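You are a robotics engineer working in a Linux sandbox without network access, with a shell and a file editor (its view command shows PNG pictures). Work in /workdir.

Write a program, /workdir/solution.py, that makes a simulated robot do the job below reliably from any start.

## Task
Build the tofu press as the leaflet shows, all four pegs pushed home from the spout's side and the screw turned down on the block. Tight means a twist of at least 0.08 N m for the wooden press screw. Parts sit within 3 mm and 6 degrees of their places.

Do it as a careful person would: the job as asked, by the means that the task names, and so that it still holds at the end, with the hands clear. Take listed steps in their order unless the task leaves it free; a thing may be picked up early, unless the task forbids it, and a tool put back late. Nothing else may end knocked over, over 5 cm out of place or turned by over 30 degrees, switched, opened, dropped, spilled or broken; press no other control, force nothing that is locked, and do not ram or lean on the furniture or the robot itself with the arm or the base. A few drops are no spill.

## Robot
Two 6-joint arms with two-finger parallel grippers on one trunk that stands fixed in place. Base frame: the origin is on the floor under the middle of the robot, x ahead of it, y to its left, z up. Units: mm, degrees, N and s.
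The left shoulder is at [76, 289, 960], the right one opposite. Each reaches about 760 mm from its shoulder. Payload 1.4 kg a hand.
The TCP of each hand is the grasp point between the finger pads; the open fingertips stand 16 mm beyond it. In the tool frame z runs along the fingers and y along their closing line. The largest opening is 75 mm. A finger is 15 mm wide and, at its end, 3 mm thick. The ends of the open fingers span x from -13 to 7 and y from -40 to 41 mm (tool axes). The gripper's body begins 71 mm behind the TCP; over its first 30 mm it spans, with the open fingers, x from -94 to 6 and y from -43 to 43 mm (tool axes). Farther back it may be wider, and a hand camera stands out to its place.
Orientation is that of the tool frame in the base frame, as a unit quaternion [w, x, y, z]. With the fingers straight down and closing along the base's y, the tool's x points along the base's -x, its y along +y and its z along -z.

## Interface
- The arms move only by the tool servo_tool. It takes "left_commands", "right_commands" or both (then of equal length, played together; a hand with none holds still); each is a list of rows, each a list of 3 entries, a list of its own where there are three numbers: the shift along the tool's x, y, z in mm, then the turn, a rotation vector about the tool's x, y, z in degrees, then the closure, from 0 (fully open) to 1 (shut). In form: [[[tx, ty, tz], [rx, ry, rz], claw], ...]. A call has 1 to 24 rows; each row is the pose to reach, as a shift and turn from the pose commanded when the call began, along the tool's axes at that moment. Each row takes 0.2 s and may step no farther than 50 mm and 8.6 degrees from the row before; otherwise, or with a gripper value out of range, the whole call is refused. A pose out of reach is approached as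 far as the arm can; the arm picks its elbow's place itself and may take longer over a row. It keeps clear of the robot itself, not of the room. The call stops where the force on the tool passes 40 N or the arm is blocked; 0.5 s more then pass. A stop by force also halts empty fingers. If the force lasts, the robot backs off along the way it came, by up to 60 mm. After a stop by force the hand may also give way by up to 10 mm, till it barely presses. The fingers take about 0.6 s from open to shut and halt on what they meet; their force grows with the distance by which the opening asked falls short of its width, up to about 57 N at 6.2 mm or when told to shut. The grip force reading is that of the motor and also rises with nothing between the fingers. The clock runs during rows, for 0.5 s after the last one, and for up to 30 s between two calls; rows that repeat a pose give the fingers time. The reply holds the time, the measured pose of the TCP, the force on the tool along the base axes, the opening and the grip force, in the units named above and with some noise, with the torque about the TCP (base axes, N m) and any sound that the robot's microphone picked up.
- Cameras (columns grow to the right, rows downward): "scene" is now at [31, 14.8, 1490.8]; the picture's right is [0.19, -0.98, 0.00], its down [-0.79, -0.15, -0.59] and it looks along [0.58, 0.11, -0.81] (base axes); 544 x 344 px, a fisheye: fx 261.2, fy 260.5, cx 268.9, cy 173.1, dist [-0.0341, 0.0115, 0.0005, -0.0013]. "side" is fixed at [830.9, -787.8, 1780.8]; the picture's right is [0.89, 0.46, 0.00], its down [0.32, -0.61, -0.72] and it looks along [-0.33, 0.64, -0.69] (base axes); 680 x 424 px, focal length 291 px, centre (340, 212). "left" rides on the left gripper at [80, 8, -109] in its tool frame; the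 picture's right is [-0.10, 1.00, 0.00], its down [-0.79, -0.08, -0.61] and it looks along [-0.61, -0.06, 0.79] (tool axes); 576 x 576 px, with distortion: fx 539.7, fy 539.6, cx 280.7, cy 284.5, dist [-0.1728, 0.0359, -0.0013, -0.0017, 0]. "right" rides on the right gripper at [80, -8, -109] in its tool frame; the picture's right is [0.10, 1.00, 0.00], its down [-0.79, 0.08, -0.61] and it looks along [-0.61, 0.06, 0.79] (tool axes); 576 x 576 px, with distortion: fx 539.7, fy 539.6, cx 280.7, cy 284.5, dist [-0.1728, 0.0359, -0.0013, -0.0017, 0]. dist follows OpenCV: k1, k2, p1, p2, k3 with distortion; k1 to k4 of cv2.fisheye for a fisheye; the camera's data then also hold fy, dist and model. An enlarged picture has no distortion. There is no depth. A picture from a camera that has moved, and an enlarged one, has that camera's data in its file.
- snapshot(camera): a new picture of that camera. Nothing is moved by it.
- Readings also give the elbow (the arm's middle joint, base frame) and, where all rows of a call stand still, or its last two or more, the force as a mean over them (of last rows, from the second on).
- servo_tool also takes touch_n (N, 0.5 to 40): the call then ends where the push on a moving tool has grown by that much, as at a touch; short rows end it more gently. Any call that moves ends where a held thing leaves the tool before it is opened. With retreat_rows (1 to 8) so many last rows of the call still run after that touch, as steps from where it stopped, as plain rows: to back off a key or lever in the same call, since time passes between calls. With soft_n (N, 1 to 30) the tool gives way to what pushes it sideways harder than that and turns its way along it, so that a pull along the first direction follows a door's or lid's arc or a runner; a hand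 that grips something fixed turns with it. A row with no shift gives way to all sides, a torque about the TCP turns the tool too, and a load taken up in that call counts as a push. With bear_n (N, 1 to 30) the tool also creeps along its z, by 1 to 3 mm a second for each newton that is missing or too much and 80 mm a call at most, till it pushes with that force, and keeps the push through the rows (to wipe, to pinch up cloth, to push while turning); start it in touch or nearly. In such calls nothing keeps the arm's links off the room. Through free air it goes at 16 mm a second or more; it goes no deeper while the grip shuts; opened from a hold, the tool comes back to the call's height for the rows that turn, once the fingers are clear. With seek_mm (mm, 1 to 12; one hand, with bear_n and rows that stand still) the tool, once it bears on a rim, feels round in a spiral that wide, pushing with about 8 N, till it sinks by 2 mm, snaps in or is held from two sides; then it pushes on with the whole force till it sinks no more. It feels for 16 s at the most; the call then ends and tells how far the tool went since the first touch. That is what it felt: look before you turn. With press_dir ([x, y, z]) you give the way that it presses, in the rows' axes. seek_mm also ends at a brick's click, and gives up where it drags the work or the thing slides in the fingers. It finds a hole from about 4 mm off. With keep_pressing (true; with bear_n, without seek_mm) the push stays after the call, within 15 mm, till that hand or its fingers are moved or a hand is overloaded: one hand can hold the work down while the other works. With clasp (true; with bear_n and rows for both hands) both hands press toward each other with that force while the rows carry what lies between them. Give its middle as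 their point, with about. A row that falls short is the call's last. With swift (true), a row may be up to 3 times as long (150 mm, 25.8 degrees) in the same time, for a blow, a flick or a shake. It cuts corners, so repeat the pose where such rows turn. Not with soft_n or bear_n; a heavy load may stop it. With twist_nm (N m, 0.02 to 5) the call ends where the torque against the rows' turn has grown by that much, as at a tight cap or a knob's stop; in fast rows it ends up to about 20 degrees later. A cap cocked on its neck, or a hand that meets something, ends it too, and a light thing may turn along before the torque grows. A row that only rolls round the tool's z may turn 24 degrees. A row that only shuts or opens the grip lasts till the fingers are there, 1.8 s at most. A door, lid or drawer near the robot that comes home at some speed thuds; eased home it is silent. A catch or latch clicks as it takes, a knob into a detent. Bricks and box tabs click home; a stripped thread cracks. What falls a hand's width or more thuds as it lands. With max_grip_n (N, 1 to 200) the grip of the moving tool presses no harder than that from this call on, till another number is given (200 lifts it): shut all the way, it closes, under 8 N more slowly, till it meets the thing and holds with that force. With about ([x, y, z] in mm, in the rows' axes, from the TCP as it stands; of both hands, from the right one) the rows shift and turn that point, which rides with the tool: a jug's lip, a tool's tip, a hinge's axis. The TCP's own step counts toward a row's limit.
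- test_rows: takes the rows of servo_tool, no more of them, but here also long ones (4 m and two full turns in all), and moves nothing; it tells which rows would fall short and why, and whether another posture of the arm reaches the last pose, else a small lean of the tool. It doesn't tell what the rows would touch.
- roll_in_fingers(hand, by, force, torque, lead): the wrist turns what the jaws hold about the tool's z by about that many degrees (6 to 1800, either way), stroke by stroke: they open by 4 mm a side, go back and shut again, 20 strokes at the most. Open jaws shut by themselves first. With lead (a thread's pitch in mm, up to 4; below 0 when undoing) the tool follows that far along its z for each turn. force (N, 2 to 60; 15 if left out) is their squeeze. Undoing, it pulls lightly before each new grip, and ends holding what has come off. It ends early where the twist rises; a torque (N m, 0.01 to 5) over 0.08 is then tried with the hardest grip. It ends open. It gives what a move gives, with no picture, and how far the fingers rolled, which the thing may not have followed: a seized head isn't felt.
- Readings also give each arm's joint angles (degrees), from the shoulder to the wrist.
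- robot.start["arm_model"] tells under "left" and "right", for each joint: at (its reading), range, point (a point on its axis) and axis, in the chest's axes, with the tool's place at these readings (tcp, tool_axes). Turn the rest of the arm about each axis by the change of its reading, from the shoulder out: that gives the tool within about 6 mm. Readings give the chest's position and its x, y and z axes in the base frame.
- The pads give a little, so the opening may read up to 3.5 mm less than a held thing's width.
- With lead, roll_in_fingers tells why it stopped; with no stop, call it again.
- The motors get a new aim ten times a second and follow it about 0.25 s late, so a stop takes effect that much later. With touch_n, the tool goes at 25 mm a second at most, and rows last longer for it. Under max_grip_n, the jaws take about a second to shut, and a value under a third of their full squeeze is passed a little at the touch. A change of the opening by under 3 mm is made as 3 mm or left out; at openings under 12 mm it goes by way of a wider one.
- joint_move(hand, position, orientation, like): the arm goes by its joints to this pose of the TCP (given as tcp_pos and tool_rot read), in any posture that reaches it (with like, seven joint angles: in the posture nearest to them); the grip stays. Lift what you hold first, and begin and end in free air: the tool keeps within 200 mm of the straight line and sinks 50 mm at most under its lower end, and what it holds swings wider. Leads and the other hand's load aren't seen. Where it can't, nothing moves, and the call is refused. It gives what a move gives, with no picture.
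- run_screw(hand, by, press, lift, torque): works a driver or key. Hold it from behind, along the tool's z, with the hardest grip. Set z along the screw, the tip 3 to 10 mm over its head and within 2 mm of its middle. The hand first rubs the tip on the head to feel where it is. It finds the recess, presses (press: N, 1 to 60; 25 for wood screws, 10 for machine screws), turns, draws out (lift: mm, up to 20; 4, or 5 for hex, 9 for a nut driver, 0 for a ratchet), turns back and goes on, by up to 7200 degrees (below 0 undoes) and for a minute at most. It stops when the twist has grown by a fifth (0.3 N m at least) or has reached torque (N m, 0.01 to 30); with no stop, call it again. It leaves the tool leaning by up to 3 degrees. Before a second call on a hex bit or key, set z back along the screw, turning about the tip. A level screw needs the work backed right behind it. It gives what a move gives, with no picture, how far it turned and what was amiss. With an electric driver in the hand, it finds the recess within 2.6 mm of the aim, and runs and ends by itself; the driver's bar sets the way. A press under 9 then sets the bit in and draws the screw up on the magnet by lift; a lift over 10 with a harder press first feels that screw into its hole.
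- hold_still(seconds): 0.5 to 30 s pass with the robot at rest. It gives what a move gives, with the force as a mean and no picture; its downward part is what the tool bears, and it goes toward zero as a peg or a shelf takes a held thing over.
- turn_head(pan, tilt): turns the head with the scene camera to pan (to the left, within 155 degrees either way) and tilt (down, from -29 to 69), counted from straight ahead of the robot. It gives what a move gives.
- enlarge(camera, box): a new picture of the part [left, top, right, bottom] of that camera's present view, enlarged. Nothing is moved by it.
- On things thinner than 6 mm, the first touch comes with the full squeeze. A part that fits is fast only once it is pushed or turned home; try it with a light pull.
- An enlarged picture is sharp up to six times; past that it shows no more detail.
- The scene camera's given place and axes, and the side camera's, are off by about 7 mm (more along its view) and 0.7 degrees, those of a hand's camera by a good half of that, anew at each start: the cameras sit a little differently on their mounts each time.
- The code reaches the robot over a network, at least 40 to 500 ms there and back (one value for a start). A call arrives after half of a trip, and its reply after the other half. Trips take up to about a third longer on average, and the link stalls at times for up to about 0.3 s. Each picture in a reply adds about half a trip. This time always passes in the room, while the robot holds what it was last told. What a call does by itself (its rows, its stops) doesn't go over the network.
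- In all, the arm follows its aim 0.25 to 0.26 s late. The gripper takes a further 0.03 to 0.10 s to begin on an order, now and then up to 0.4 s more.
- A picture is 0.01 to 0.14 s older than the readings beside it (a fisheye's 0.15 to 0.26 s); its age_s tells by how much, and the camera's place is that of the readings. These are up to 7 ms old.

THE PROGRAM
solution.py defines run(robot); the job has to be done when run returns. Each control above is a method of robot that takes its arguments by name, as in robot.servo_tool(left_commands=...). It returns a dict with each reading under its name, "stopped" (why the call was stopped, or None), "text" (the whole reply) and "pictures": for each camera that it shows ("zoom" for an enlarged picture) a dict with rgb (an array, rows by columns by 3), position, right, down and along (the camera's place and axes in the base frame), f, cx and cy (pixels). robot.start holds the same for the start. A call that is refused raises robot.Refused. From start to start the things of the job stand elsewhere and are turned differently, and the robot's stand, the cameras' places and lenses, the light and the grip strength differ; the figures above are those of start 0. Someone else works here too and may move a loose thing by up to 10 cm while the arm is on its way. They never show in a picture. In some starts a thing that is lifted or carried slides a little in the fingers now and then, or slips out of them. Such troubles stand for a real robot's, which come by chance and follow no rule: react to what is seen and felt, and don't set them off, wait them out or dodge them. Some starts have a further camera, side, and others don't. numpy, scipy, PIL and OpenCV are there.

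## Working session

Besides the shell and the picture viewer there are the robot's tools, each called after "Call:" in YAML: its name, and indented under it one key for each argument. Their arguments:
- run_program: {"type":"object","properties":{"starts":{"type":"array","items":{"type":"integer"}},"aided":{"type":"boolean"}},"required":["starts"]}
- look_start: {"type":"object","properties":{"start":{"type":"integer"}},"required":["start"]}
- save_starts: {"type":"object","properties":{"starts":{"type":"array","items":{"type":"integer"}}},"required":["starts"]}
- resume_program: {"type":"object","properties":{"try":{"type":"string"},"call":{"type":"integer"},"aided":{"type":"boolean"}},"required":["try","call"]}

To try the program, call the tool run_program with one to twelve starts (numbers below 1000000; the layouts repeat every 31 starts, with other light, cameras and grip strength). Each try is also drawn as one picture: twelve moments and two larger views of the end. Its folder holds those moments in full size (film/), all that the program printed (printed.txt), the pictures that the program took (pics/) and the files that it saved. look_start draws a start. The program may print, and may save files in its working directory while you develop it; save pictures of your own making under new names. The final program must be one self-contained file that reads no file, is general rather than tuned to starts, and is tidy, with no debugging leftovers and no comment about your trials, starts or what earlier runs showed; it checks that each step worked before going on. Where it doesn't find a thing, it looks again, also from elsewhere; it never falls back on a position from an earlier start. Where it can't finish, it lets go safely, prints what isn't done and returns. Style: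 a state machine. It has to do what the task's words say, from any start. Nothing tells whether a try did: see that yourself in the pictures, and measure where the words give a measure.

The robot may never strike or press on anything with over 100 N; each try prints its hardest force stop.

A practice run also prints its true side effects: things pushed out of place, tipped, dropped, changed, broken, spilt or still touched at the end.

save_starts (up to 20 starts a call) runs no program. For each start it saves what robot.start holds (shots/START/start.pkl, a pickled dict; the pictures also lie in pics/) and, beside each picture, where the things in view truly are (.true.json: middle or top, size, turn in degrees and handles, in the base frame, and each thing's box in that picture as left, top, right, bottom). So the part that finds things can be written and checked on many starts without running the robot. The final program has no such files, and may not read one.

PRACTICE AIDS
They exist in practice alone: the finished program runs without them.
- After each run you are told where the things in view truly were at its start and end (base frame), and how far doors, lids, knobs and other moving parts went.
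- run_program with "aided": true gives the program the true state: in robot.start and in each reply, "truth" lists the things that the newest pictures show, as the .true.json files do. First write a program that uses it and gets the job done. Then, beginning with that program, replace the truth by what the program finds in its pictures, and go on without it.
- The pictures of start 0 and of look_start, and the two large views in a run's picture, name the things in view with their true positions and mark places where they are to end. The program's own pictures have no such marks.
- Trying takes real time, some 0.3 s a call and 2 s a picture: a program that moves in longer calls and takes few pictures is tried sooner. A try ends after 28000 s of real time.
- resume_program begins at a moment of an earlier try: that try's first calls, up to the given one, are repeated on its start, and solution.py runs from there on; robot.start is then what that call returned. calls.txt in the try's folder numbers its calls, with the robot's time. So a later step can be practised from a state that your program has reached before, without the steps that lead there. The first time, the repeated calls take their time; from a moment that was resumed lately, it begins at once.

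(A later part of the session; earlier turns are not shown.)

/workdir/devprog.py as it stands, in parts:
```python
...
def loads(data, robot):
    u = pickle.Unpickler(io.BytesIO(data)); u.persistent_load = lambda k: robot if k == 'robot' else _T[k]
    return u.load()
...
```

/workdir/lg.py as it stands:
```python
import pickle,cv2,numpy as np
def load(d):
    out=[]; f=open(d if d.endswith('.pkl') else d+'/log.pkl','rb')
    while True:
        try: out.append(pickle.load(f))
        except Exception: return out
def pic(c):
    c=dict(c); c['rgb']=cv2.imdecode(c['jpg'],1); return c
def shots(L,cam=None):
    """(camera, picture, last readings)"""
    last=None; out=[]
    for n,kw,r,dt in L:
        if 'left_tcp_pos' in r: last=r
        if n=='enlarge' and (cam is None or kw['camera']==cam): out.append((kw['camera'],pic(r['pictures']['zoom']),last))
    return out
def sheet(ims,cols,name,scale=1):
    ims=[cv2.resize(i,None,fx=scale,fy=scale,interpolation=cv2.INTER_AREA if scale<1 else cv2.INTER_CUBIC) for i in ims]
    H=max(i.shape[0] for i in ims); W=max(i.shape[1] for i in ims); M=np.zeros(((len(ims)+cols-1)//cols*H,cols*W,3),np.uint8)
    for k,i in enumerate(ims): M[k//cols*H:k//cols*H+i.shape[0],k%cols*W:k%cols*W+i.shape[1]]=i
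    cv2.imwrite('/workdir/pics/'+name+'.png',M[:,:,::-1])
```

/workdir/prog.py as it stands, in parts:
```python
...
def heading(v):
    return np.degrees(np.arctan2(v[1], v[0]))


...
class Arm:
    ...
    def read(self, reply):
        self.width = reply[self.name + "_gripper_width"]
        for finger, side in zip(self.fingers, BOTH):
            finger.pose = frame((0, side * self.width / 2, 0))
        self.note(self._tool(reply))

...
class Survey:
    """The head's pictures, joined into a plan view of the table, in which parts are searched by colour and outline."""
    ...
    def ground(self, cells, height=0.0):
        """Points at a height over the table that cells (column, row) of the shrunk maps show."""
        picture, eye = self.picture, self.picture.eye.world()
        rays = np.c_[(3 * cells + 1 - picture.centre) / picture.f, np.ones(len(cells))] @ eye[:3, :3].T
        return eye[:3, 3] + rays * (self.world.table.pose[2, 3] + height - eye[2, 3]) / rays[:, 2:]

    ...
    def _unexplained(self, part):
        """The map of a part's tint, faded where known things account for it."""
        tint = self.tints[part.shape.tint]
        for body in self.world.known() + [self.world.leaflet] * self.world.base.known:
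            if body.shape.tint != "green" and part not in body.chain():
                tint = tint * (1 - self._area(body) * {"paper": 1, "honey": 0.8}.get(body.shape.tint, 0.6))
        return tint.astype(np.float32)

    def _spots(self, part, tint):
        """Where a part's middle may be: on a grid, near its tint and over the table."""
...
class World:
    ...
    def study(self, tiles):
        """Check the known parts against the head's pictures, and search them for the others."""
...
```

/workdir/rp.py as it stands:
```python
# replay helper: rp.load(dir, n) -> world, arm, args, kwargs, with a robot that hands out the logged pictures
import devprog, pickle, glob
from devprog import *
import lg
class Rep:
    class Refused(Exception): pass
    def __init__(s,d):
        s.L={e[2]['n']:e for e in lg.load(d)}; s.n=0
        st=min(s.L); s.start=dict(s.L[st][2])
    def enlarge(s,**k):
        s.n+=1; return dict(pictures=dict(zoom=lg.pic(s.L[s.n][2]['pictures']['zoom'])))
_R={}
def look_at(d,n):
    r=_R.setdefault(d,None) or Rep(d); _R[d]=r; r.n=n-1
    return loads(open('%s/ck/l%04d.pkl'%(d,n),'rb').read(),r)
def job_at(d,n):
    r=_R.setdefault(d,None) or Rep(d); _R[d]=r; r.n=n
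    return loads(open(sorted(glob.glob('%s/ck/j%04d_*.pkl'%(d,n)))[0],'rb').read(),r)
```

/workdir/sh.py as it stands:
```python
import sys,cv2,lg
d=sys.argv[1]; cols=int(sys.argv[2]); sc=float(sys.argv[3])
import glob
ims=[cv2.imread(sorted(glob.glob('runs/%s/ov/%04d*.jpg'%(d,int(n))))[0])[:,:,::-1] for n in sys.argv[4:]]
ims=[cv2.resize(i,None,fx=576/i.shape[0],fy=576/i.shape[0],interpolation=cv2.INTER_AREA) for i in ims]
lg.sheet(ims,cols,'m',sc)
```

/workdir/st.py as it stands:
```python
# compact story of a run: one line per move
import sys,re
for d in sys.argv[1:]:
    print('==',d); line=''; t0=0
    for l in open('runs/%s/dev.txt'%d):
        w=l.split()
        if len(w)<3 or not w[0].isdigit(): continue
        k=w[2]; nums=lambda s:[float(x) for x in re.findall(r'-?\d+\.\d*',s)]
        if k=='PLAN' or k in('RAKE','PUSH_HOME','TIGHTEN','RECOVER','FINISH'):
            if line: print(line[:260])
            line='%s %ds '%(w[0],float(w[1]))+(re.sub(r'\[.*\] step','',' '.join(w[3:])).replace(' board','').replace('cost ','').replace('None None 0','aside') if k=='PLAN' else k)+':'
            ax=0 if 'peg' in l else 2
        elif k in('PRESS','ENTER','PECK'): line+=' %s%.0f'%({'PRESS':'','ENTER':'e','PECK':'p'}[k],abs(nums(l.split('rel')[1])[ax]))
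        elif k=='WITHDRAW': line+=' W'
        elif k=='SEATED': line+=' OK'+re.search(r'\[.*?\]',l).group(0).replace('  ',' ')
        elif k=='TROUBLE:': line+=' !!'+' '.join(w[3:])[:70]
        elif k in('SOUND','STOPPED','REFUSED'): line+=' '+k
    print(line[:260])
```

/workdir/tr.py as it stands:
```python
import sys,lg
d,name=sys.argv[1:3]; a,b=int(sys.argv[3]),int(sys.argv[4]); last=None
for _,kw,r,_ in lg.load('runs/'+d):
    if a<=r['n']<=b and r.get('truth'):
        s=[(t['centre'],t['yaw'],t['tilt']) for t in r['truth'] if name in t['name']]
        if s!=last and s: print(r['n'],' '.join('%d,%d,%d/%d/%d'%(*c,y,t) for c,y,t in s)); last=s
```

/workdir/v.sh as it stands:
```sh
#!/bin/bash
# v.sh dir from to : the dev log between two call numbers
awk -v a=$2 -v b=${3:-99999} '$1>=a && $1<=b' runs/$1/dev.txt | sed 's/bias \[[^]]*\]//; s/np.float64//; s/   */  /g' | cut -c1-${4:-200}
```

```bash
cd /workdir; cat src/50_survey.py
```

```text
# ---------------------------------------------------------------- finding things on the table

class Survey:
    """The head's pictures, joined into a plan view of the table, in which parts are searched by colour and outline."""
    NEAR, FAR, HALF = 170, 790, 760
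    HUES = {"pale": (53, 90), "honey": (52, 68), "brown": (30, 51), "red": (2, 32)}

    def __init__(self, world, tiles):
        self.world = world
        at, down = np.array(tiles[0]["position"], float), np.c_[-EY, -EX, -EZ]
        f = at[2] - world.table.pose[2, 3]
        view = dict(f=f, cx=self.HALF - at[1], cy=self.FAR - at[0])
        size = (2 * self.HALF, self.FAR - self.NEAR)
        total, weights = 0, 0
        for tile in tiles:
            warp = self._lens(view) @ down.T @ camera_pose(tile)[:3, :3] @ np.linalg.inv(self._lens(tile))
            rows, columns = (np.minimum(np.arange(n), np.arange(n)[::-1]) / n for n in tile["rgb"].shape[:2])
            weight = (np.minimum.outer(rows, columns) * tile["f"] / 500).astype(np.float32) ** 4
            weight = cv2.warpPerspective(weight, warp, size)[..., None]
            total, weights = total + weight * cv2.warpPerspective(tile["rgb"], warp, size), weights + weight
        eye = world.plan_eye
        eye.pose = inverse(camera_pose(tiles[0])) @ frame(at, down)
        self.picture = Picture(dict(view, rgb=total / (weights + 1e-12)), eye)
        self._colours()

    @staticmethod
    def _lens(data):
        return np.array([[data["f"], 0, data["cx"] - 0.5], [0, data["f"], data["cy"] - 0.5], [0, 0, 1]])

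    def _colours(self):
        """Maps of how well each spot has each of the kit's tints, judged against the bare table."""
        small = cv2.resize(self.picture.rgb, None, fx=1 / 3, fy=1 / 3, interpolation=cv2.INTER_AREA) + 4
        hue = np.log(small[..., :2] / small[..., 1:])
        middle = (slice(40, -50), slice(60, -60))
        grey = (np.abs(hue[middle]).max(2) < 0.15) & (small[middle][..., 1] > np.median(small[middle][..., 1]))
        hue -= np.median(hue[middle][grey], 0)
        light = small[..., 1] / np.median(small[middle][grey][:, 1])
        bare = (np.linalg.norm(hue, axis=2) < 0.045) & (light > 0.6) & (light < 1.15)
        _, labels, stats, _ = cv2.connectedComponentsWithStats(cv2.erode(np.uint8(bare), np.ones((3, 3))))
        patches = np.isin(labels, 1 + np.flatnonzero(stats[1:, 4] > 0.15 * stats[1:, 4].max()))
        self.top = cv2.fillConvexPoly(np.zeros(bare.shape, np.uint8), cv2.convexHull(cv2.findNonZero(np.uint8(patches))), 1)
        angle, strength = np.degrees(np.arctan2(hue[..., 1], hue[..., 0])), np.linalg.norm(hue, axis=2)
        wood = np.clip((strength - 0.1) / 0.08, 0, 1) * (0.35 + 0.65 * self.top)
        self.tints = {name: wood * np.clip(1 + np.minimum(angle - lo, hi - angle) / 5, 0, 1)
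                      for name, (lo, hi) in self.HUES.items()}
        self.tints["red"] = np.maximum(self.tints["red"], (light < 0.4) * (angle < 45) * (hue[..., 0] > 0.08) * self.top)
        self.tints["green"] = np.clip((hue[..., 1] - hue[..., 0] - 0.04) / 0.05, 0, 1) * (hue[..., 0] < 0.02)

    def ground(self, cells, height=0.0):
        """Points at a height over the table that cells (column, row) of the shrunk maps show."""
        picture, eye = self.picture, self.picture.eye.world()
        rays = np.c_[(3 * cells + 1 - picture.centre) / picture.f, np.ones(len(cells))] @ eye[:3, :3].T
        return eye[:3, 3] + rays * (self.world.table.pose[2, 3] + height - eye[2, 3]) / rays[:, 2:]

    def front(self):
        """Slope and offset of the table's front edge, as x against y."""
        columns = np.flatnonzero(self.top.any(0))
        columns = columns[len(columns) // 4:-len(columns) // 4]
        edge = self.ground(np.c_[columns, len(self.top) - self.top[::-1, columns].argmax(0)])
        return np.polyfit(edge[:, 1], edge[:, 0], 1)

    def outline(self):
        """The corners of the table's top, as far as it is in view."""
        return self.ground(cv2.convexHull(cv2.findNonZero(self.top))[:, 0])[:, :2].astype(np.float32)

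    def _area(self, body):
        mask = np.zeros(self.top.shape, np.uint8)
        for lo, hi in body.shape.hull:
            corners = carry(body.world(), np.array(list(itertools.product(*zip(lo - 1.5, hi + 1.5)))))
            cells = np.round((self.picture.project(corners)[0] - 1) / 3).astype(np.int32)
            cv2.fillConvexPoly(mask, cv2.convexHull(cells), 1)
        return mask

    def _unexplained(self, part):
        """The map of a part's tint, faded where known things account for it."""
        tint = self.tints[part.shape.tint]
        for body in self.world.known() + [self.world.leaflet] * self.world.base.known:
            if body.shape.tint != "green" and part not in body.chain():
                tint = tint * (1 - self._area(body) * {"paper": 1, "honey": 0.8}.get(body.shape.tint, 0.6))
        return tint.astype(np.float32)

    def _spots(self, part, tint):
        """Where a part's middle may be: on a grid, near its tint and over the table."""
        _, width, size = np.sort(part.shape.hi - part.shape.lo) / 3
        near, around = (cv2.blur(tint * self.top, (int(span),) * 2) for span in (min(width, 60), size))
        cells = np.argwhere((near > 0.22) & (around * size > 0.2 * width))[:, ::-1]
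        cells = cells[(cells % (1 if width < 10 else 2) == 0).all(1)]
        return cells[cells[:, 0] > self.top.shape[1] / 2] if part.name == "right tray" else (
            cells[cells[:, 0] < self.top.shape[1] / 2] if part.name == "left tray" else cells)

    def _matches(self, part, tint, R, spots):
        """How well the part, resting in this attitude, fits the picture at each of some spots near each other."""
        T = part.kind.resting(R, spots.mean(0))
        rows = part.shape.outline(carry(inverse(T), self.picture.eye.world()[:3, 3]))
        rows = rows[::len(rows) // 150 + 1]
        outward = rows[:, 6:9] + rows[:, 9:12]
        seen = ~part.shape.hides(carry(inverse(T), self.picture.eye.world()[:3, 3]), rows[:, :3] + 0.25 * outward)
        rows, outward = rows[seen], outward[seen]
        pixel, depth = self.picture.project(carry(T, rows[:, :3]))
        along, out = (self.picture.project(carry(T, rows[:, :3] + 0.1 * v))[0] - pixel for v in (rows[:, 3:6], outward))
        normal = unit(np.c_[-along[:, 1], along[:, 0]])
        normal *= np.sign((normal * out).sum(1, keepdims=True))
        layer = np.round(np.arctan2(normal[:, 1], normal[:, 0]) * 8 / np.pi).astype(int) % 8
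        slides = self.picture.project(spots)[0] - self.picture.project(spots.mean(0))[0]
        cells = np.float32((pixel + slides[:, None] * (depth.max() / depth)[:, None] + 0.5) / 3)
        maps, score = self.picture.oriented(), 0
        for image, step, weight, plane in ((maps, 0, 1.2, layer), (tint, -1, 0.7, 0), (tint, 1.6, -0.35 * rows[:, 12], 0)):
            x, y = np.moveaxis((cells + np.float32(step * normal)).astype(np.int32), -1, 0)
            flat = (plane * tint.shape[0] + np.clip(y, 0, tint.shape[0] - 1)) * tint.shape[1] + np.clip(x, 0, tint.shape[1] - 1)
            score = score + (image.ravel()[flat] * weight).mean(1)
        return score

    def _guesses(self, part, attitudes, count):
        tint = self._unexplained(part)
        cells, found = self._spots(part, tint), []
        patch = (cells // (70, 110)) @ (1, 100)
        for group in (cells[patch == key] for key in np.unique(patch)):
            for R in attitudes:
                spots = self.ground(group, np.ptp(part.shape.corners @ R[2]) / 2 + 5)
                spots[:, 2] = self.world.level(spots, part)
                scores = self._matches(part, tint, R, spots)
                found += [(scores[k], R, spots[k]) for k in np.argsort(-scores)[:6]]
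        found.sort(key=lambda entry: -entry[0])
        guesses = []
        for _, R, spot in found[:300]:
            T = part.kind.resting(R, spot)
            twins = T @ part.kind.turns
            if all(np.abs(carry(other, part.shape.corners) - part.shape.corners @ twins[:, :3, :3].transpose(0, 2, 1)
                          - twins[:, None, :3, 3]).max((1, 2)).min() > 14 for other in guesses) and self.world.overlap(part, T) < 5:
                guesses.append(T)
                if len(guesses) == count:
                    break
        return guesses

    def worth(self, part, others):
        """How well the picture bears out a part where it is believed to be, from 0 to 1."""
        marks = Marks(self.picture, [part], others)
        if len(marks.point) < 8:
            return 0.0
        offsets, likely = self.picture.edges_near(marks, 4)
        edges = (likely * np.exp(-0.5 * (offsets / 1.3) ** 2)).max(1)
        inside = (marks.pixel - 3 * marks.normal - 1) / 3
        tint = sample(self.tints[part.shape.tint].astype(np.float32), inside[:, :1], inside[:, 1:])[:, 0]
        return float((edges * (0.15 + 0.85 * tint)).sum() / (len(edges) + 4))

    def _settle(self, part, guess, others):
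        self.world.lay(part, guess, 4, 5)
        fit = Fit(self.world.belief, self.picture, [part], others)
        fit.refine([5, 3.5, 2.2, 1.5])
        fit.keep()

    def _tried(self, part, attitudes, count):
        belief, others, tried = self.world.belief, self.world.known(), []
        before = belief.save()
        for guess in self._guesses(part, attitudes, count):
            self._settle(part, guess, others)
            tried.append((self.worth(part, others) * (self.world.overlap(part, part.world()) < 4), part.world()))
            belief.restore(before)
        return tried

    def find(self, part):
        """Look for a part, first as it usually lies and then in any attitude; if it is found, it becomes known."""
        kind = part.kind
        usual = [R for R in kind.attitudes if R[2] @ kind.attitudes[0][2] > 0.9]
        tried = self._tried(part, usual, 4)
        if max([0] + [worth for worth, _ in tried]) < (0.45 if part.shape.tint == "green" else 0.66):
            tried += self._tried(part, kind.attitudes, 10)
        worth, pose = max(tried, key=lambda entry: entry[0], default=(0, None))
        if worth > 0.36:
            self._settle(part, pose, self.world.known())
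            part.known = True
```

```bash
cd /workdir; python - <<'E'
import cv2,numpy as np
a=cv2.imread('runs/016_start36/ov/0008_s.jpg'); print(a.shape)
b=[cv2.imread('runs/016_start36/ov/%04d.jpg'%n) for n in (32,432,439)]
a=a[:, 900:1476]; a=cv2.resize(a,(576,576*a.shape[0]//576))[:576]
cv2.imwrite('pics/m.png',cv2.resize(np.vstack([np.hstack([a,b[0]]),np.hstack(b[1:])]),None,fx=.9,fy=.9,interpolation=cv2.INTER_AREA))
E
```

```text
(620, 1520, 3)
```

View /workdir/pics/m.png

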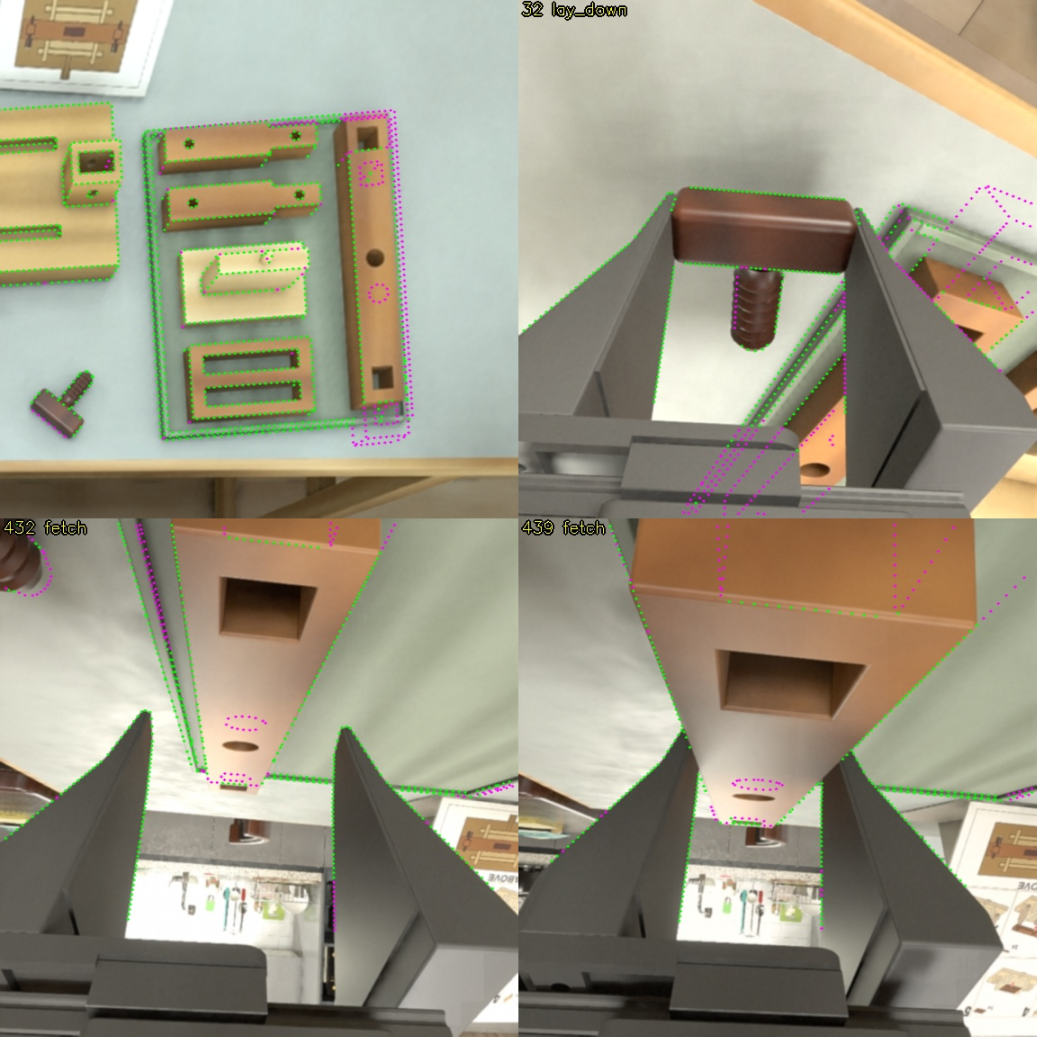

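```bash
cd /workdir; cat > k2.py <<'E'
import rp,glob,time,lg
from rp import *
d='runs/016_start36'; r=Rep(d); w=loads(open(d+'/ck/s0008.pkl','rb').read(),r)
tiles=[lg.pic(r.L[n][2]['pictures']['zoom']) for n in (5,6,7,8)]
old=Survey._tried
def t(s,part,att,count):
    out=old(s,part,att,count)
    if part.name in('beam','right tray'): print(part.name,[(round(a,2),np.round(T[:2,3]).tolist(),round(heading(T[:3,0]))) for a,T in out])
    if part.name=='beam':
        tint=s._unexplained(part); c=s._spots(part,tint); g=s.ground(c,16); g=g[g[:,1]<-500]; print(g.min(0),g.max(0))
        cv2.imwrite('pics/m.png',cv2.resize(np.uint8(255*np.hstack([s.tints['brown'],s.tints['honey']])),None,fx=1.4,fy=1.4))
    return out
Survey._tried=t
w.study(tiles)
for t in r.L[8][2]['truth']:
    if 'tray' in t['name']: print(t)
E
python k2.py; python - <<'E'
import glob,json
s=set()
for f in glob.glob('shots/*/pics/*scene*.true.json'):
    d=json.load(open(f)); d=d if isinstance(d,list) else d.get('things',d)
    s|={(t['name'],tuple(t['size'])) for t in d if 'tray' in t['name']}
print(s)
E
```

```text
right tray [(np.float64(0.46), [456.0, -428.0], 3), (np.float64(0.24), [414.0, -430.0], 4), (np.float64(0.45), [456.0, -426.0], 3), (np.float64(0.41), [458.0, -430.0], 3)]
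beam [(np.float64(0.45), [460.0, -514.0], 91), (np.float64(0.63), [460.0, -519.0], 94), (np.float64(0.39), [386.0, -523.0], 92), (np.float64(0.48), [422.0, -521.0], 93)]
[ 299.6 -565.8  753.2] [ 626.3 -503.3  753.2]
beam [(np.float64(0.45), [460.0, -514.0], 91), (np.float64(0.3), [447.0, -499.0], 55), (np.float64(0.25), [461.0, -520.0], 166), (np.float64(0.24), [460.0, -498.0], 160), (np.float64(0.63), [460.0, -519.0], 94), (np.float64(0.39), [386.0, -523.0], 92), (np.float64(0.48), [422.0, -521.0], 93), (np.float64(0.27), [459.0, -502.0], 101), (np.float64(0.21), [461.0, -524.0], 21), (np.float64(0.26), [422.0, -520.0], -179)]
[ 299.6 -565.8  753.2] [ 626.3 -503.3  753.2]
set()
```

View /workdir/pics/m.png

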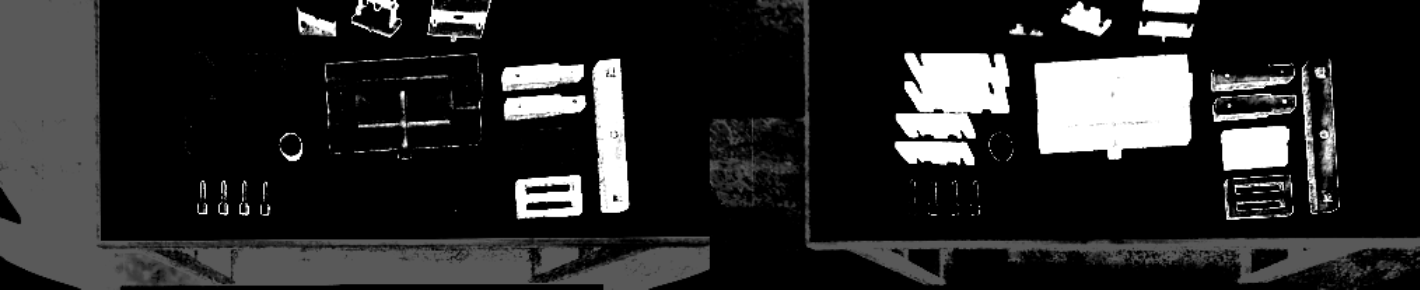

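```bash
cd /workdir; for s in 3 32 33 35 36 37 38 39 40 41 43 45; do python st.py 016_start$s | grep -E "^[0-9]+ [0-9]+s end .* [23] \(" | sed "s/^/$s: /; s/OK.*/OK/" | cut -c1-230; done
```

```text
3: 138 273s end left 0.2 w12  2 (1, 1) 0: e56 46 29 29 29 29 20 6 0 OK
3: 171 328s end left 3.2 w12  3 (1, -1) 0: e55 43 29 22 3 0 OK
32: 103 175s end left 6.2 w12  2 (1, 1) 0: e54 52 28 30 27 25 24 23 22 22 21 W e56 47 30 28 26 25 23 22 21 20 W e58 47 31 28 19 8 1 OK
32: 182 298s end left 0.2 w12  3 (1, 1) 0: e54 41 30 29 29 29 23 12 0 OK
33: 157 286s end left 3.1 w12  2 (1, 1) 0: e55 42 36 36 35 36 35 W e58 48 28 25 12 12 12 11 11 10 W e55 48 30 31 25 13 12 12 11 11 10 W e54 42 32 32 31 31 30 30 25 16 12 13 12 11 10 W !!the end board does not go in
35: 144 275s end left 0.2 w12  2 (1, 1) 0: e57 47 27 24 4 1 OK
35: 171 317s end left 0.2 w12  3 (1, 1) 0: e54 44 24 2 2 OK
36: 123 231s end left 3.4 w12  2 (1, 1) 0: e58 49 28 22 2 1 OK
36: 155 281s end left 0.2 w12  3 (1, 1) 0: e54 45 26 6 1 OK
37: 70 121s end right 2.1 w12  2 (1, 1) 0: e53 44 29 29 30 29 30 30 29 30 29 29 30 29 29 30 W e53 42 29 29 30 29 30 29 29 29 30 30 30 29 29 30 W e53 42 29 29 29 30 29 29 29 30 29 29 30 29 29 30 W e53 42 30 29 30 29 30 30 30 30 29 
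37: 257 426s end right 0.2 w12  2 (1, -1) 0: e53 43 23 3 1 OK
37: 285 465s end left 0.2 w12  3 (1, 1) 0: e52 40 22 2 0 OK
38: 124 255s end left 0.2 w12  2 (1, 1) 0: e51 39 20 5 5 6 5 4 2 OK
38: 159 320s end left 0.2 w12  3 (1, 1) 0: e52 41 19 0 OK
39: 123 226s end left 0.2 w12  2 (1, 1) 0: e53 40 22 2 1 OK
39: 151 268s end left 0.2 w12  3 (1, -1) 0: e52 40 21 0 OK
40: 99 184s end left 4.5 w12  2 (1, 1) 0: e54 43 20 0 OK
40: 127 225s end left 1.5 w12  3 (1, 1) 0: e53 39 22 2 0 OK
41: 103 204s end left 4.1 w12  2 (1, 1) 0: e56 45 28 28 27 26 24 21 23 19 16 17 9 10 12 8 1 OK
41: 154 302s end left 0.2 w12  3 (1, 1) 0: e52 40 29 29 29 29 30 30 29 30 20 7 1 OK
43: 125 246s end left 0.2 w12  2 (1, 1) 0: e52 40 23 4 0 OK
43: 151 288s end left 0.2 w12  3 (1, 1) 0: e54 44 23 4 1 OK
45: 125 234s end left 1.6 w12  2 (1, 1) 0: e55 46 30 29 30 25 15 2 2 OK
45: 160 285s end left 0.2 w12  3 (1, 1) 0: e53 43 24 4 1 OK
```

```bash
cd /workdir; ./v.sh 016_start33 157 215 150 | grep -E "PLAN|PRESS|OBSERVE|ENTER|ALIGN|WITHDRAW" | cut -c1-90; python tr.py 016_start33 board 166 215 | cut -c1-110 | awk 'NR%2'
```

```text
 157  286.1 PLAN end board left cost 3.1 w12 [403.1 463.9 787.6] [ 0.9 -0.  -0.5] step 2 (
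 171  312.1  OBSERVE rel [-0.1 -3.  65.2] [-12.  -0.  -0.1] tips [-0.1 -3.2 64. ]
 171  312.1  ALIGN rel [-0.1 -3.  65.2] [-12.  -0.  -0.1] tips [-0.1 -3.2 64. ]
 172  316.7  ENTER rel [-1.  -1.8 54.8] [-0.5  0.1 -0.3] tips [-0.9 -2.2 54.6]
 173  317.9  PRESS rel [-0.9  0.6 42.4] [ 0.2  0.5 -0. ] tips [-0.9  0.5 41.9]
 174  319.6  PRESS rel [ 4.2 -1.2 36. ] [-0.1 -1.5  0.4] tips [ 4.2 -0.7 37.9]
 176  319.6  OBSERVE rel [ 6.5 -0.2 37. ] [-0.3 -1.1  0.6] tips [ 6.4  0.5 38.4]
 177  323.5  PRESS rel [ 3.2 -1.  36.1] [-0.1 -1.1  0.8] tips [ 3.1 -0.  37.5]
 178  328.5  PRESS rel [ 3.4 -1.  35.4] [ 0.4 -1.3  0.9] tips [ 3.3  0.1 37. ]
 180  328.5  OBSERVE rel [ 4.2 -0.1 36. ] [ 0.2 -1.9  1. ] tips [ 4.  1.1 38.3]
 181  334.1  PRESS rel [ 3.3 -1.  35.5] [ 0.1 -1.4  1.4] tips [ 3.1  0.7 37.3]
 182  339.0  PRESS rel [ 4.4 -0.9 35. ] [ 0.1 -1.7  1.3] tips [ 4.2  0.7 37.1]
 184  339.0  OBSERVE rel [ 6.4  0.3 36.2] [ 0.1 -1.1  1.4] tips [ 6.2  1.9 37.6]
 185  342.2  WITHDRAW rel [-2.9  2.4 53.4] [0.8 1.  0. ] tips [-2.9  2.5 52.3]
 188  344.1  OBSERVE rel [-2.5 -3.1 59.2] [-11.3  0.4  -0.2] tips [-2.5 -3.5 57.6]
 190  347.6  ALIGN rel [ 1.1 -4.2 66.3] [-12.2  -0.2  0. ] tips [ 1.1 -4.3 65.3]
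 191  351.5  ENTER rel [-0.1 -0.9 57.8] [-0.4 -0.  -0.2] tips [-0.  -1.1 57.8]
 192  352.8  PRESS rel [-1.8  0.1 47.8] [ 0.3  0.3 -0.3] tips [-1.8 -0.2 47.4]
 193  354.4  PRESS rel [ 1.1  2.5 28.5] [-0.1  0.1  0.3] tips [ 1.1  2.9 28.4]
 194  355.7  PRESS rel [-0.6 -0.9 24.7] [ 0.  0. -0.] tips [-0.6 -0.9 24.6]
 195  357.4  PRESS rel [ 1.4  2.5 12. ] [ 0.1 -0.1  0. ] tips [ 1.4  2.6 12.2]
 196  358.9  PRESS rel [-1.1 -0.6 11.8] [ 0.2 -0.3 -0. ] tips [-1.1 -0.6 12.2]
 198  358.9  OBSERVE rel [-0.3 -0.3 12.1] [ 0.2 -0.8 -0.2] tips [-0.3 -0.6 13.1]
 199  362.7  PRESS rel [ 0.  -0.3 12.2] [ 0.5 -0.4  0.3] tips [-0.  0.1 12.7]
 200  367.6  PRESS rel [-0.2 -0.1 11.4] [ 0.5 -0.8  0.3] tips [-0.3  0.3 12.4]
 202  367.6  OBSERVE rel [ 0.1 -0.5 11.8] [ 0.4 -0.7  0. ] tips [ 0.1 -0.5 12.6]
 203  373.6  PRESS rel [-0.2  0.4 10.8] [ 0.7 -1.  0.9] tips [-0.3  1.6 12.1]
 204  378.7  PRESS rel [-0.3  0.7  9.9] [ 1.  -1.  0.9] tips [-0.4  1.8 11.3]
 206  378.7  OBSERVE rel [ 1.2 -1.5 10.6] [ 0.7 -1.4 -1.3] tips [ 1.3 -3.1 12.4]
 207  383.6  WITHDRAW rel [-1.2 -0.5 65.1] [ 0.2 -0.1 -0.2] tips [-1.2 -0.8 65.2]
 210  385.5  OBSERVE rel [ 0.2 -0.7 65.7] [-11.7  -0.2  1.4] tips [ 0.  0.9 64.6]
 211  387.6  ALIGN rel [-0.1 -2.9 64.2] [-12.3  0.  0.3] tips [-0.1 -2.7 62.9]
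 212  391.3  ENTER rel [ 0.  -0.4 54.8] [-0.4 -0.2 -0.3] tips [ 0.  -0.7 55. ]
 213  392.5  PRESS rel [-0.  -4.5 48.2] [-0.7 -0.1 -0.1] tips [ 0.  -4.7 48.2]
 214  394.2  PRESS rel [ 1.6  2.2 30. ] [ 0.  -0.1  0. ] tips [ 1.6  2.2 30.1]
 215  395.5  PRESS rel [ 0.8 -1.7 31.2] [-0.4 -0.5 -0.1] tips [ 0.8 -1.9 31.8]
166 425,-93,795/-92/0 517,-103,799/-92/3 510,270,777/-90/0 559,57,1009/-3/9
169 425,-93,795/-92/0 517,-103,799/-92/3 510,270,777/-90/0 470,-166,863/-5/12
173 425,-93,795/-92/0 517,-103,799/-92/3 510,270,777/-90/0 470,-169,841/-5/1
177 425,-94,795/-92/0 517,-103,799/-91/3 510,270,777/-90/0 473,-170,834/-5/1
181 425,-95,797/-92/2 516,-103,800/-92/3 510,270,777/-90/0 474,-170,835/-4/1
185 424,-93,795/-92/0 512,-100,814/-96/2 510,270,777/-90/0 467,-167,850/-6/1
189 425,-94,795/-92/0 545,-105,775/-92/90 510,270,777/-90/0 469,-166,858/-6/12
191 425,-93,795/-92/0 545,-105,775/-92/90 510,270,777/-90/0 471,-170,855/-6/0
193 426,-93,795/-92/2 545,-105,775/-92/90 510,270,777/-90/0 470,-169,827/-5/0
195 426,-93,795/-92/2 545,-105,775/-92/90 510,270,777/-90/0 470,-169,811/-6/0
199 427,-94,796/-92/3 545,-105,775/-92/90 510,270,777/-90/0 470,-170,811/-5/1
203 427,-95,797/-92/3 545,-106,775/-92/90 510,270,777/-90/0 470,-170,810/-4/1
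207 425,-94,795/-92/0 545,-106,775/-92/90 510,270,777/-90/0 468,-168,862/-4/1
211 425,-94,795/-92/0 545,-106,775/-92/90 510,270,777/-90/0 468,-167,860/-5/12
213 425,-94,795/-92/1 545,-106,775/-92/90 510,270,777/-90/0 470,-172,845/-5/0
215 426,-94,795/-92/2 545,-106,775/-92/90 510,270,777/-90/0 471,-170,828/-5/0
```

```bash
cd /workdir; ./v.sh 016_start37 70 112 150 | grep -E "PLAN|PRESS|OBSERVE|ENTER|ALIGN|WITHDRAW" | cut -c1-70; python tr.py 016_start37 board 80 112 | cut -c1-110 | awk 'NR%3==0'; python tr.py 016_start37 base 70 112;  ./v.sh 016_start32 103 135 150 | grep -E "PLAN|PRESS|OBSERVE|ENTER|ALIGN|WITHDRAW" | cut -c1-70; python tr.py 016_start32 board 112 135 | cut -c1-110 | awk 'NR%2==0'
```

```text
  70  121.7 PLAN end board right cost 2.1 w12 [409.1 228.3 799.6] [ 0.
  91  160.2  OBSERVE rel [ 0.4 -1.6 67.5] [-11.9  0.2  0.2] tips [ 0.4
  91  160.2  ALIGN rel [ 0.4 -1.6 67.5] [-11.9  0.2  0.2] tips [ 0.4 -
  92  165.1  ENTER rel [ 0.1 -0.7 53.4] [-0.1 -0.3 -0.2] tips [ 0.1 -0
  93  166.4  PRESS rel [ 0.3 -0.4 44.1] [-0.1 -0.1  0.1] tips [ 0.2 -0
  94  168.0  PRESS rel [ 1.8  0.7 28.8] [ 0.1 -0.6 -0.1] tips [ 1.8  0
  95  169.3  PRESS rel [ 5.6 -0.9 29.1] [ 0.2 -1.5 -0.1] tips [ 5.6 -1
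  97  169.3  OBSERVE rel [ 5.4  0.4 30.1] [ 0.3 -1.4  0.2] tips [ 5.4 
  98  172.1  PRESS rel [ 5.8  1.3 29.5] [ 0.2 -1.4 -0.4] tips [ 5.8  0
  99  174.2  PRESS rel [ 8.  -0.4 29. ] [ 0.3 -1.3  0.1] tips [ 8.  -0
 100  176.6  PRESS rel [ 2.7  1.3 30.1] [ 0.3 -1.4 -0.2] tips [ 2.7  1
 101  178.7  PRESS rel [ 5.  -0.5 29.6] [ 0.4 -1.3  0.1] tips [ 4.9 -0
 102  180.7  PRESS rel [ 6.3  1.1 29. ] [-0.1 -1.3 -0.4] tips [ 6.4  0
 103  183.0  PRESS rel [ 4.9 -1.1 29.7] [ 0.3 -1.4  0.3] tips [ 4.8 -0
 105  183.0  OBSERVE rel [ 4.4  0.  30.4] [ 0.4 -1.3  0.4] tips [ 4.4 
 106  185.9  PRESS rel [ 5.1  1.2 29.4] [-0.2 -1.3 -0.4] tips [ 5.1  0
 107  187.9  PRESS rel [ 7.3 -0.8 28.9] [ 0.3 -1.1  0.1] tips [ 7.3 -0
 108  190.2  PRESS rel [ 3.  1.  29.9] [ 0.2 -1.3 -0.3] tips [ 3.  0.7
 109  192.2  PRESS rel [ 5.2 -0.2 29.4] [ 0.5 -1.2  0.5] tips [ 5.1  0
 110  194.3  PRESS rel [ 7.1  0.8 29.2] [-0.2 -1.5 -0.3] tips [ 7.1  0
 111  196.5  PRESS rel [ 3.7 -0.7 29.7] [ 0.6 -1.2 -0.3] tips [ 3.7 -1
86 435,-139,795/-90/0 520,-139,795/-90/14 460,220,777/-90/0 475,-204,881/-180/12
92 435,-139,795/-90/0 520,-139,795/-90/14 460,220,777/-90/0 475,-210,852/-180/0
95 440,-139,795/-90/8 520,-139,795/-90/14 460,220,777/-90/0 480,-210,829/-180/1
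100 442,-139,795/-90/14 520,-139,795/-90/14 460,220,777/-90/0 478,-210,829/180/1
103 442,-140,795/-90/14 520,-139,795/-90/14 460,220,777/-90/0 480,-210,829/-180/1
108 442,-140,795/-90/15 520,-139,795/-90/14 460,220,777/-90/0 479,-211,829/179/1
111 442,-140,795/-90/14 520,-139,795/-90/14 460,220,777/-90/0 479,-211,829/180/1
70 469,-140,771/-90/0
 103  175.6 PLAN end board left cost 6.2 w12 [439.5 304.9 801.4] [-0. 
 118  198.5  OBSERVE rel [-0.1 -0.4 64.7] [-11.7  0.3  0.1] tips [-0.1
 119  200.8  ALIGN rel [ 0.  -2.2 65.5] [-12.1  0.  0. ] tips [ 0.  -2
 120  204.6  ENTER rel [-0.6 -0.5 54.4] [-0.4 -0.2 -0.2] tips [-0.5 -0
 121  205.8  PRESS rel [ 3.9  0.7 52. ] [-0.4 -0.8  0.5] tips [ 3.9  1
 123  205.8  OBSERVE rel [ 3.2 -0.5 52.5] [-0.3 -0.5  0.2] tips [ 3.2 
 124  209.3  PRESS rel [-6.8  5.5 28.2] [1.8 1.8 0. ] tips [-6.8  5.5 
 125  210.5  PRESS rel [ 0.3  4.9 30.1] [0.3 0.1 0. ] tips [ 0.3  4.9 
 127  210.5  OBSERVE rel [ 0.4  3.6 29.3] [ 0.5 -0.4  0.2] tips [ 0.3 
 128  213.5  PRESS rel [ 0.7  2.9 27.4] [0.3 0.1 0.1] tips [ 0.7  3.1 
 129  215.5  PRESS rel [ 3.6  0.  24.9] [ 0.1 -0.6 -0.2] tips [ 3.6 -0
 130  216.7  PRESS rel [ 3.1 -2.  23.8] [ 0.1 -2.  0.3] tips [ 3.  -1.
 132  216.7  OBSERVE rel [ 5.3 -0.5 23.9] [ 0.2 -1.6  0.6] tips [ 5.2 
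 133  220.2  PRESS rel [ 0.6 -1.5 22.9] [ 0.4 -0.8  0.2] tips [ 0.6 -1
 134  225.0  PRESS rel [ 1.  -1.5 22. ] [ 0.4 -1.2  0.3] tips [ 1.  -1
113 436,-56,795/-86/0 528,-51,795/-86/0 501,329,777/-88/0 489,-118,891/-177/11
116 436,-56,795/-86/0 528,-51,795/-86/0 501,329,777/-88/0 488,-119,864/-176/12
120 436,-56,795/-86/0 528,-51,795/-86/0 501,329,777/-88/0 488,-125,855/-177/2
123 437,-57,795/-86/1 528,-51,795/-86/0 501,329,777/-88/0 491,-125,854/-176/2
125 437,-56,795/-86/1 529,-50,795/-86/2 501,329,777/-88/0 487,-121,831/-177/2
129 441,-56,795/-86/9 531,-50,795/-86/5 501,329,777/-88/0 491,-124,827/-177/2
133 440,-57,795/-86/7 528,-50,795/-86/0 501,329,777/-88/0 489,-125,826/-176/3
```

```bash
cd /workdir; python st.py 016_start39 | cut -c1-150 | head -12; python tr.py 016_start39 block 0 300| awk '{printf "%s; ", $0}'; echo; python tr.py 016_start39 grate 0 300| awk '{printf "%s; ", $0}'; echo;  python tr.py 016_start39 peg 0 300 | head -5; ./v.sh 016_start37 580 596 170
```

```text
== 016_start39
21 53s block left 2.7 w45  aside:
39 88s screw right 6.6 w57  aside:
62 132s base left 1.9 w49  aside:
75 160s long left 1.3 w17  0 (-1, -1) 0: e0 1 OK[0.5 0.2 0.2]
98 191s long left 1.3 w17  1 (1, -1) 0: e0 1 OK[ 0.2 -0.1 0.1]
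123 226s end left 0.2 w12  2 (1, 1) 0: e53 40 22 2 1 OK[ 0.5 -0.2 0.7]
151 268s end left 0.2 w12  3 (1, -1) 0: e52 40 21 0 OK[-0.1 0.5 0.9] !!the grate is out of reach
177 307s RECOVER: !!the grate is out of reach
186 316s RECOVER: !!the grate is out of reach
192 316s RECOVER: !!the grate is out of reach
198 316s RECOVER: !!the grate is out of reach
0 370,170,753/18/0; 29 368,172,753/18/0; 30 369,171,776/18/0; 32 444,284,781/48/1; 34 449,288,780/47/1; 35 450,291,780/47/1; 36 450,293,780/47/1; 37 455,293,770/52/34; 
0 415,-232,755/85/0; 
0 419,478,755/-91/90 419,434,755/-91/90 418,390,755/-91/90 418,346,755/-91/90
32 426,494,755/-93/90 424,450,755/-93/90 422,406,755/-93/90 420,362,755/-93/90
 581  973.0  jaws ((24.0),) -> 23.9 hand [0.8 0.5 0.5][-0.  -0.  0.3]
 582  975.1  move l 6 err [-0.7  0.6 -5.8] [0.3 0.1 0.2]  F [ 0.8 -1.4 -0.5]  w 23.9
 583  975.1  look left 0.3s right:76 base:90 beam:96 uprig:74 long:90 end:90 peg:55 hand [ 0.8  0.8 -0.1][0.  0.1 0.2] | 
 583  975.1 SEATED peg [-30.4  0.5  -0.3] [-0.  -0.1 -0.2]
 583  975.1 CHOOSE
 583  975.1 PUSH_HOME
 585  986.4  move l 44 err [ 0.4 -0.7  0.6] [ 0.3 -0.2  0. ]  F [1.9 0.3 1.7]  w 23.9
 586  990.9  move r 18 err [-1.6 -0.5 -2.9] [-0.2  0.5  0.1]  F [-0.1  0.1 -1.4]  w 34.4
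 587  990.9  look right 0.8s right:74 base:68 uprig:90 long:80 long:81 end:81 block:69 peg:69 hand [0.1 1.6 0.3][-0.1 -0.2  0.2] | peg[-0.1 -0.3 -4.9][-0. -3.  0.]
 588  993.0  jaws (0,) -> 0.0 hand [ 0.2 -0.6 -0.1][-0.  -0.2 -0.1]
 589  994.8  move r 5 err [3.4 0.1 0.6] [-0.3 -0.3  0.1]  F [-0.9  0.1  0.2]  w 0.0
 590  995.8  move r 1 err [ 0.9 -0.7  0.8] [-0.1 -0.3 -0.1]  F [-0.6  0.7  0.6]  w 0.0
 591  998.4 STOPPED stopped in row 10 (right hand): the force on the tool passed its limit at 43 N (the readings are from after the stop); the commanded pose is now the m
 592  999.2 TROUBLE: the right arm was stopped: stopped in row 10 (right hand): the force on the tool passed its limit at 43 N (the readings are from after the stop); the
 592  999.2  move r 10 err [-17.7  0.3  3.5] [-0.6  0.5  0.1] push [ 1. -0.  0.]  F [-0.7  0.8  2.5]  w 0.0
 592  999.2 TROUBLE
 592  999.2 RECOVER
 594 1002.3  move r 6 err [1.3 0.5 2.5] [ 0.1 -0.4 -0.1]  F [-0.7  1.3  0.9]  w 0.0
 595 1006.2  move r 15 err [ 0.2  0.4 -0.3] [ 0.2 -0.  -0.1]  F [-1.2  1.2 -1.6]  w 0.0
```

```bash
cd /workdir; python tr.py 016_start37 peg 578 600 | cut -c1-120; ./v.sh 016_start39 30 40 170; python sh.py 016_start39 3 0.9 8 35 39; cp pics/m.png pics/a.png; python sh.py 016_start37 3 0.9 583 587 600; python - <<'E'
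import cv2,numpy as np
a,b=cv2.imread('pics/a.png'),cv2.imread('pics/m.png'); print(a.shape,b.shape)
s=cv2.imread('runs/016_start39/ov/0008_s.jpg'); cv2.imwrite('pics/m.png',np.vstack([s[100:,:1500],np.hstack([cv2.resize(cv2.imread(f),(500,500),interpolation=cv2.INTER_AREA) for f in ('runs/016_start39/ov/0039.jpg','runs/016_start37/ov/0583.jpg','runs/016_start37/ov/0587.jpg')])]))
E
```

```text
578 449,-265,786/-90/89 363,380,747/-139/85 372,453,747/1/85 410,407,747/0/85
581 448,-266,784/-95/96 363,380,747/-139/85 372,453,747/1/85 410,407,747/0/85
591 460,-265,784/-99/100 363,380,747/-139/85 372,453,747/1/85 410,407,747/0/85
592 460,-265,784/-99/99 363,380,747/-139/85 372,453,747/1/85 410,407,747/0/85
593 460,-265,784/-98/99 363,380,747/-139/85 372,453,747/1/85 410,407,747/0/85
594 460,-265,785/-94/94 363,380,747/-139/85 372,453,747/1/85 410,407,747/0/85
  30  76.4  move l 5 err [ 0.9 -0.6 -0.8] [-0.2 -0.2  0. ]  F [ 1.1  0.3 -1.6]  w 44.4
  31  76.4  look left 0.1s block:94 hand [-0.4  0.4 -0.1][ 0.  0.  -0.1] | 
  31  76.4 LAY_DOWN
  32  79.1  move l 7 err [-0.5 -1.6  0.7] [ 0.  -0.1 -0.1]  F [ 0.4 -0.3 -0.9]  w 44.4
  33  79.1  look left 0.4s base:63 end!0 block:86 peg!8 peg!7 hand [-1.8 -1.2 -0.1][-0.  0.2 -0.3] | 
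  34  81.4  move l 4 err [ 3.9  0.7 17. ] [ 1.9 -1.  -0.5]  F [-1.2 -0.8  5.3]  w 44.4
  35  84.2  move l 10 err [ 4.9  3.6 23.4] [ 3.4 -1.7 -0.5]  F [-2.4 -1.6  8.7]  w 44.4
  37  86.4  jaws ((65.2),) -> 65.4 hand [-0.2  0.  -0.2][-0.1 -0.1  0.1]
  38  88.4  move l 6 err [-3.4  2.6 -3.6] [0.1 0.8 0.2]  F [-1.  0.3  0.2]  w 65.4
  39  88.4  look left 1.0s base:70 end!7 block:43 peg!8 peg!8 hand [-0.3 -0.3 -0.3][-0.1 -0.1 -0.2] | 
  39  88.4 CHOOSE
  39  88.4 PLAN screw right cost 6.6 w57 [394.  36.6 762.8] [-0.  0. -1.] step None None 0
  39  88.4 FETCH
(290, 1420, 3) (518, 1554, 3)Traceback (most recent call last):
  File "/workdir/sh.py", line 4, in <module>
    ims=[cv2.imread(sorted(glob.glob('runs/%s/ov/%04d*.jpg'%(d,int(n))))[0])[:,:,::-1] for n in sys.argv[4:]]
                    ~~~~~~~~~~~~~~~~~~~~~~~~~~~~~~~~~~~~~~~~~~~~~~~~~~~~^^^
IndexError: list index out of range
```

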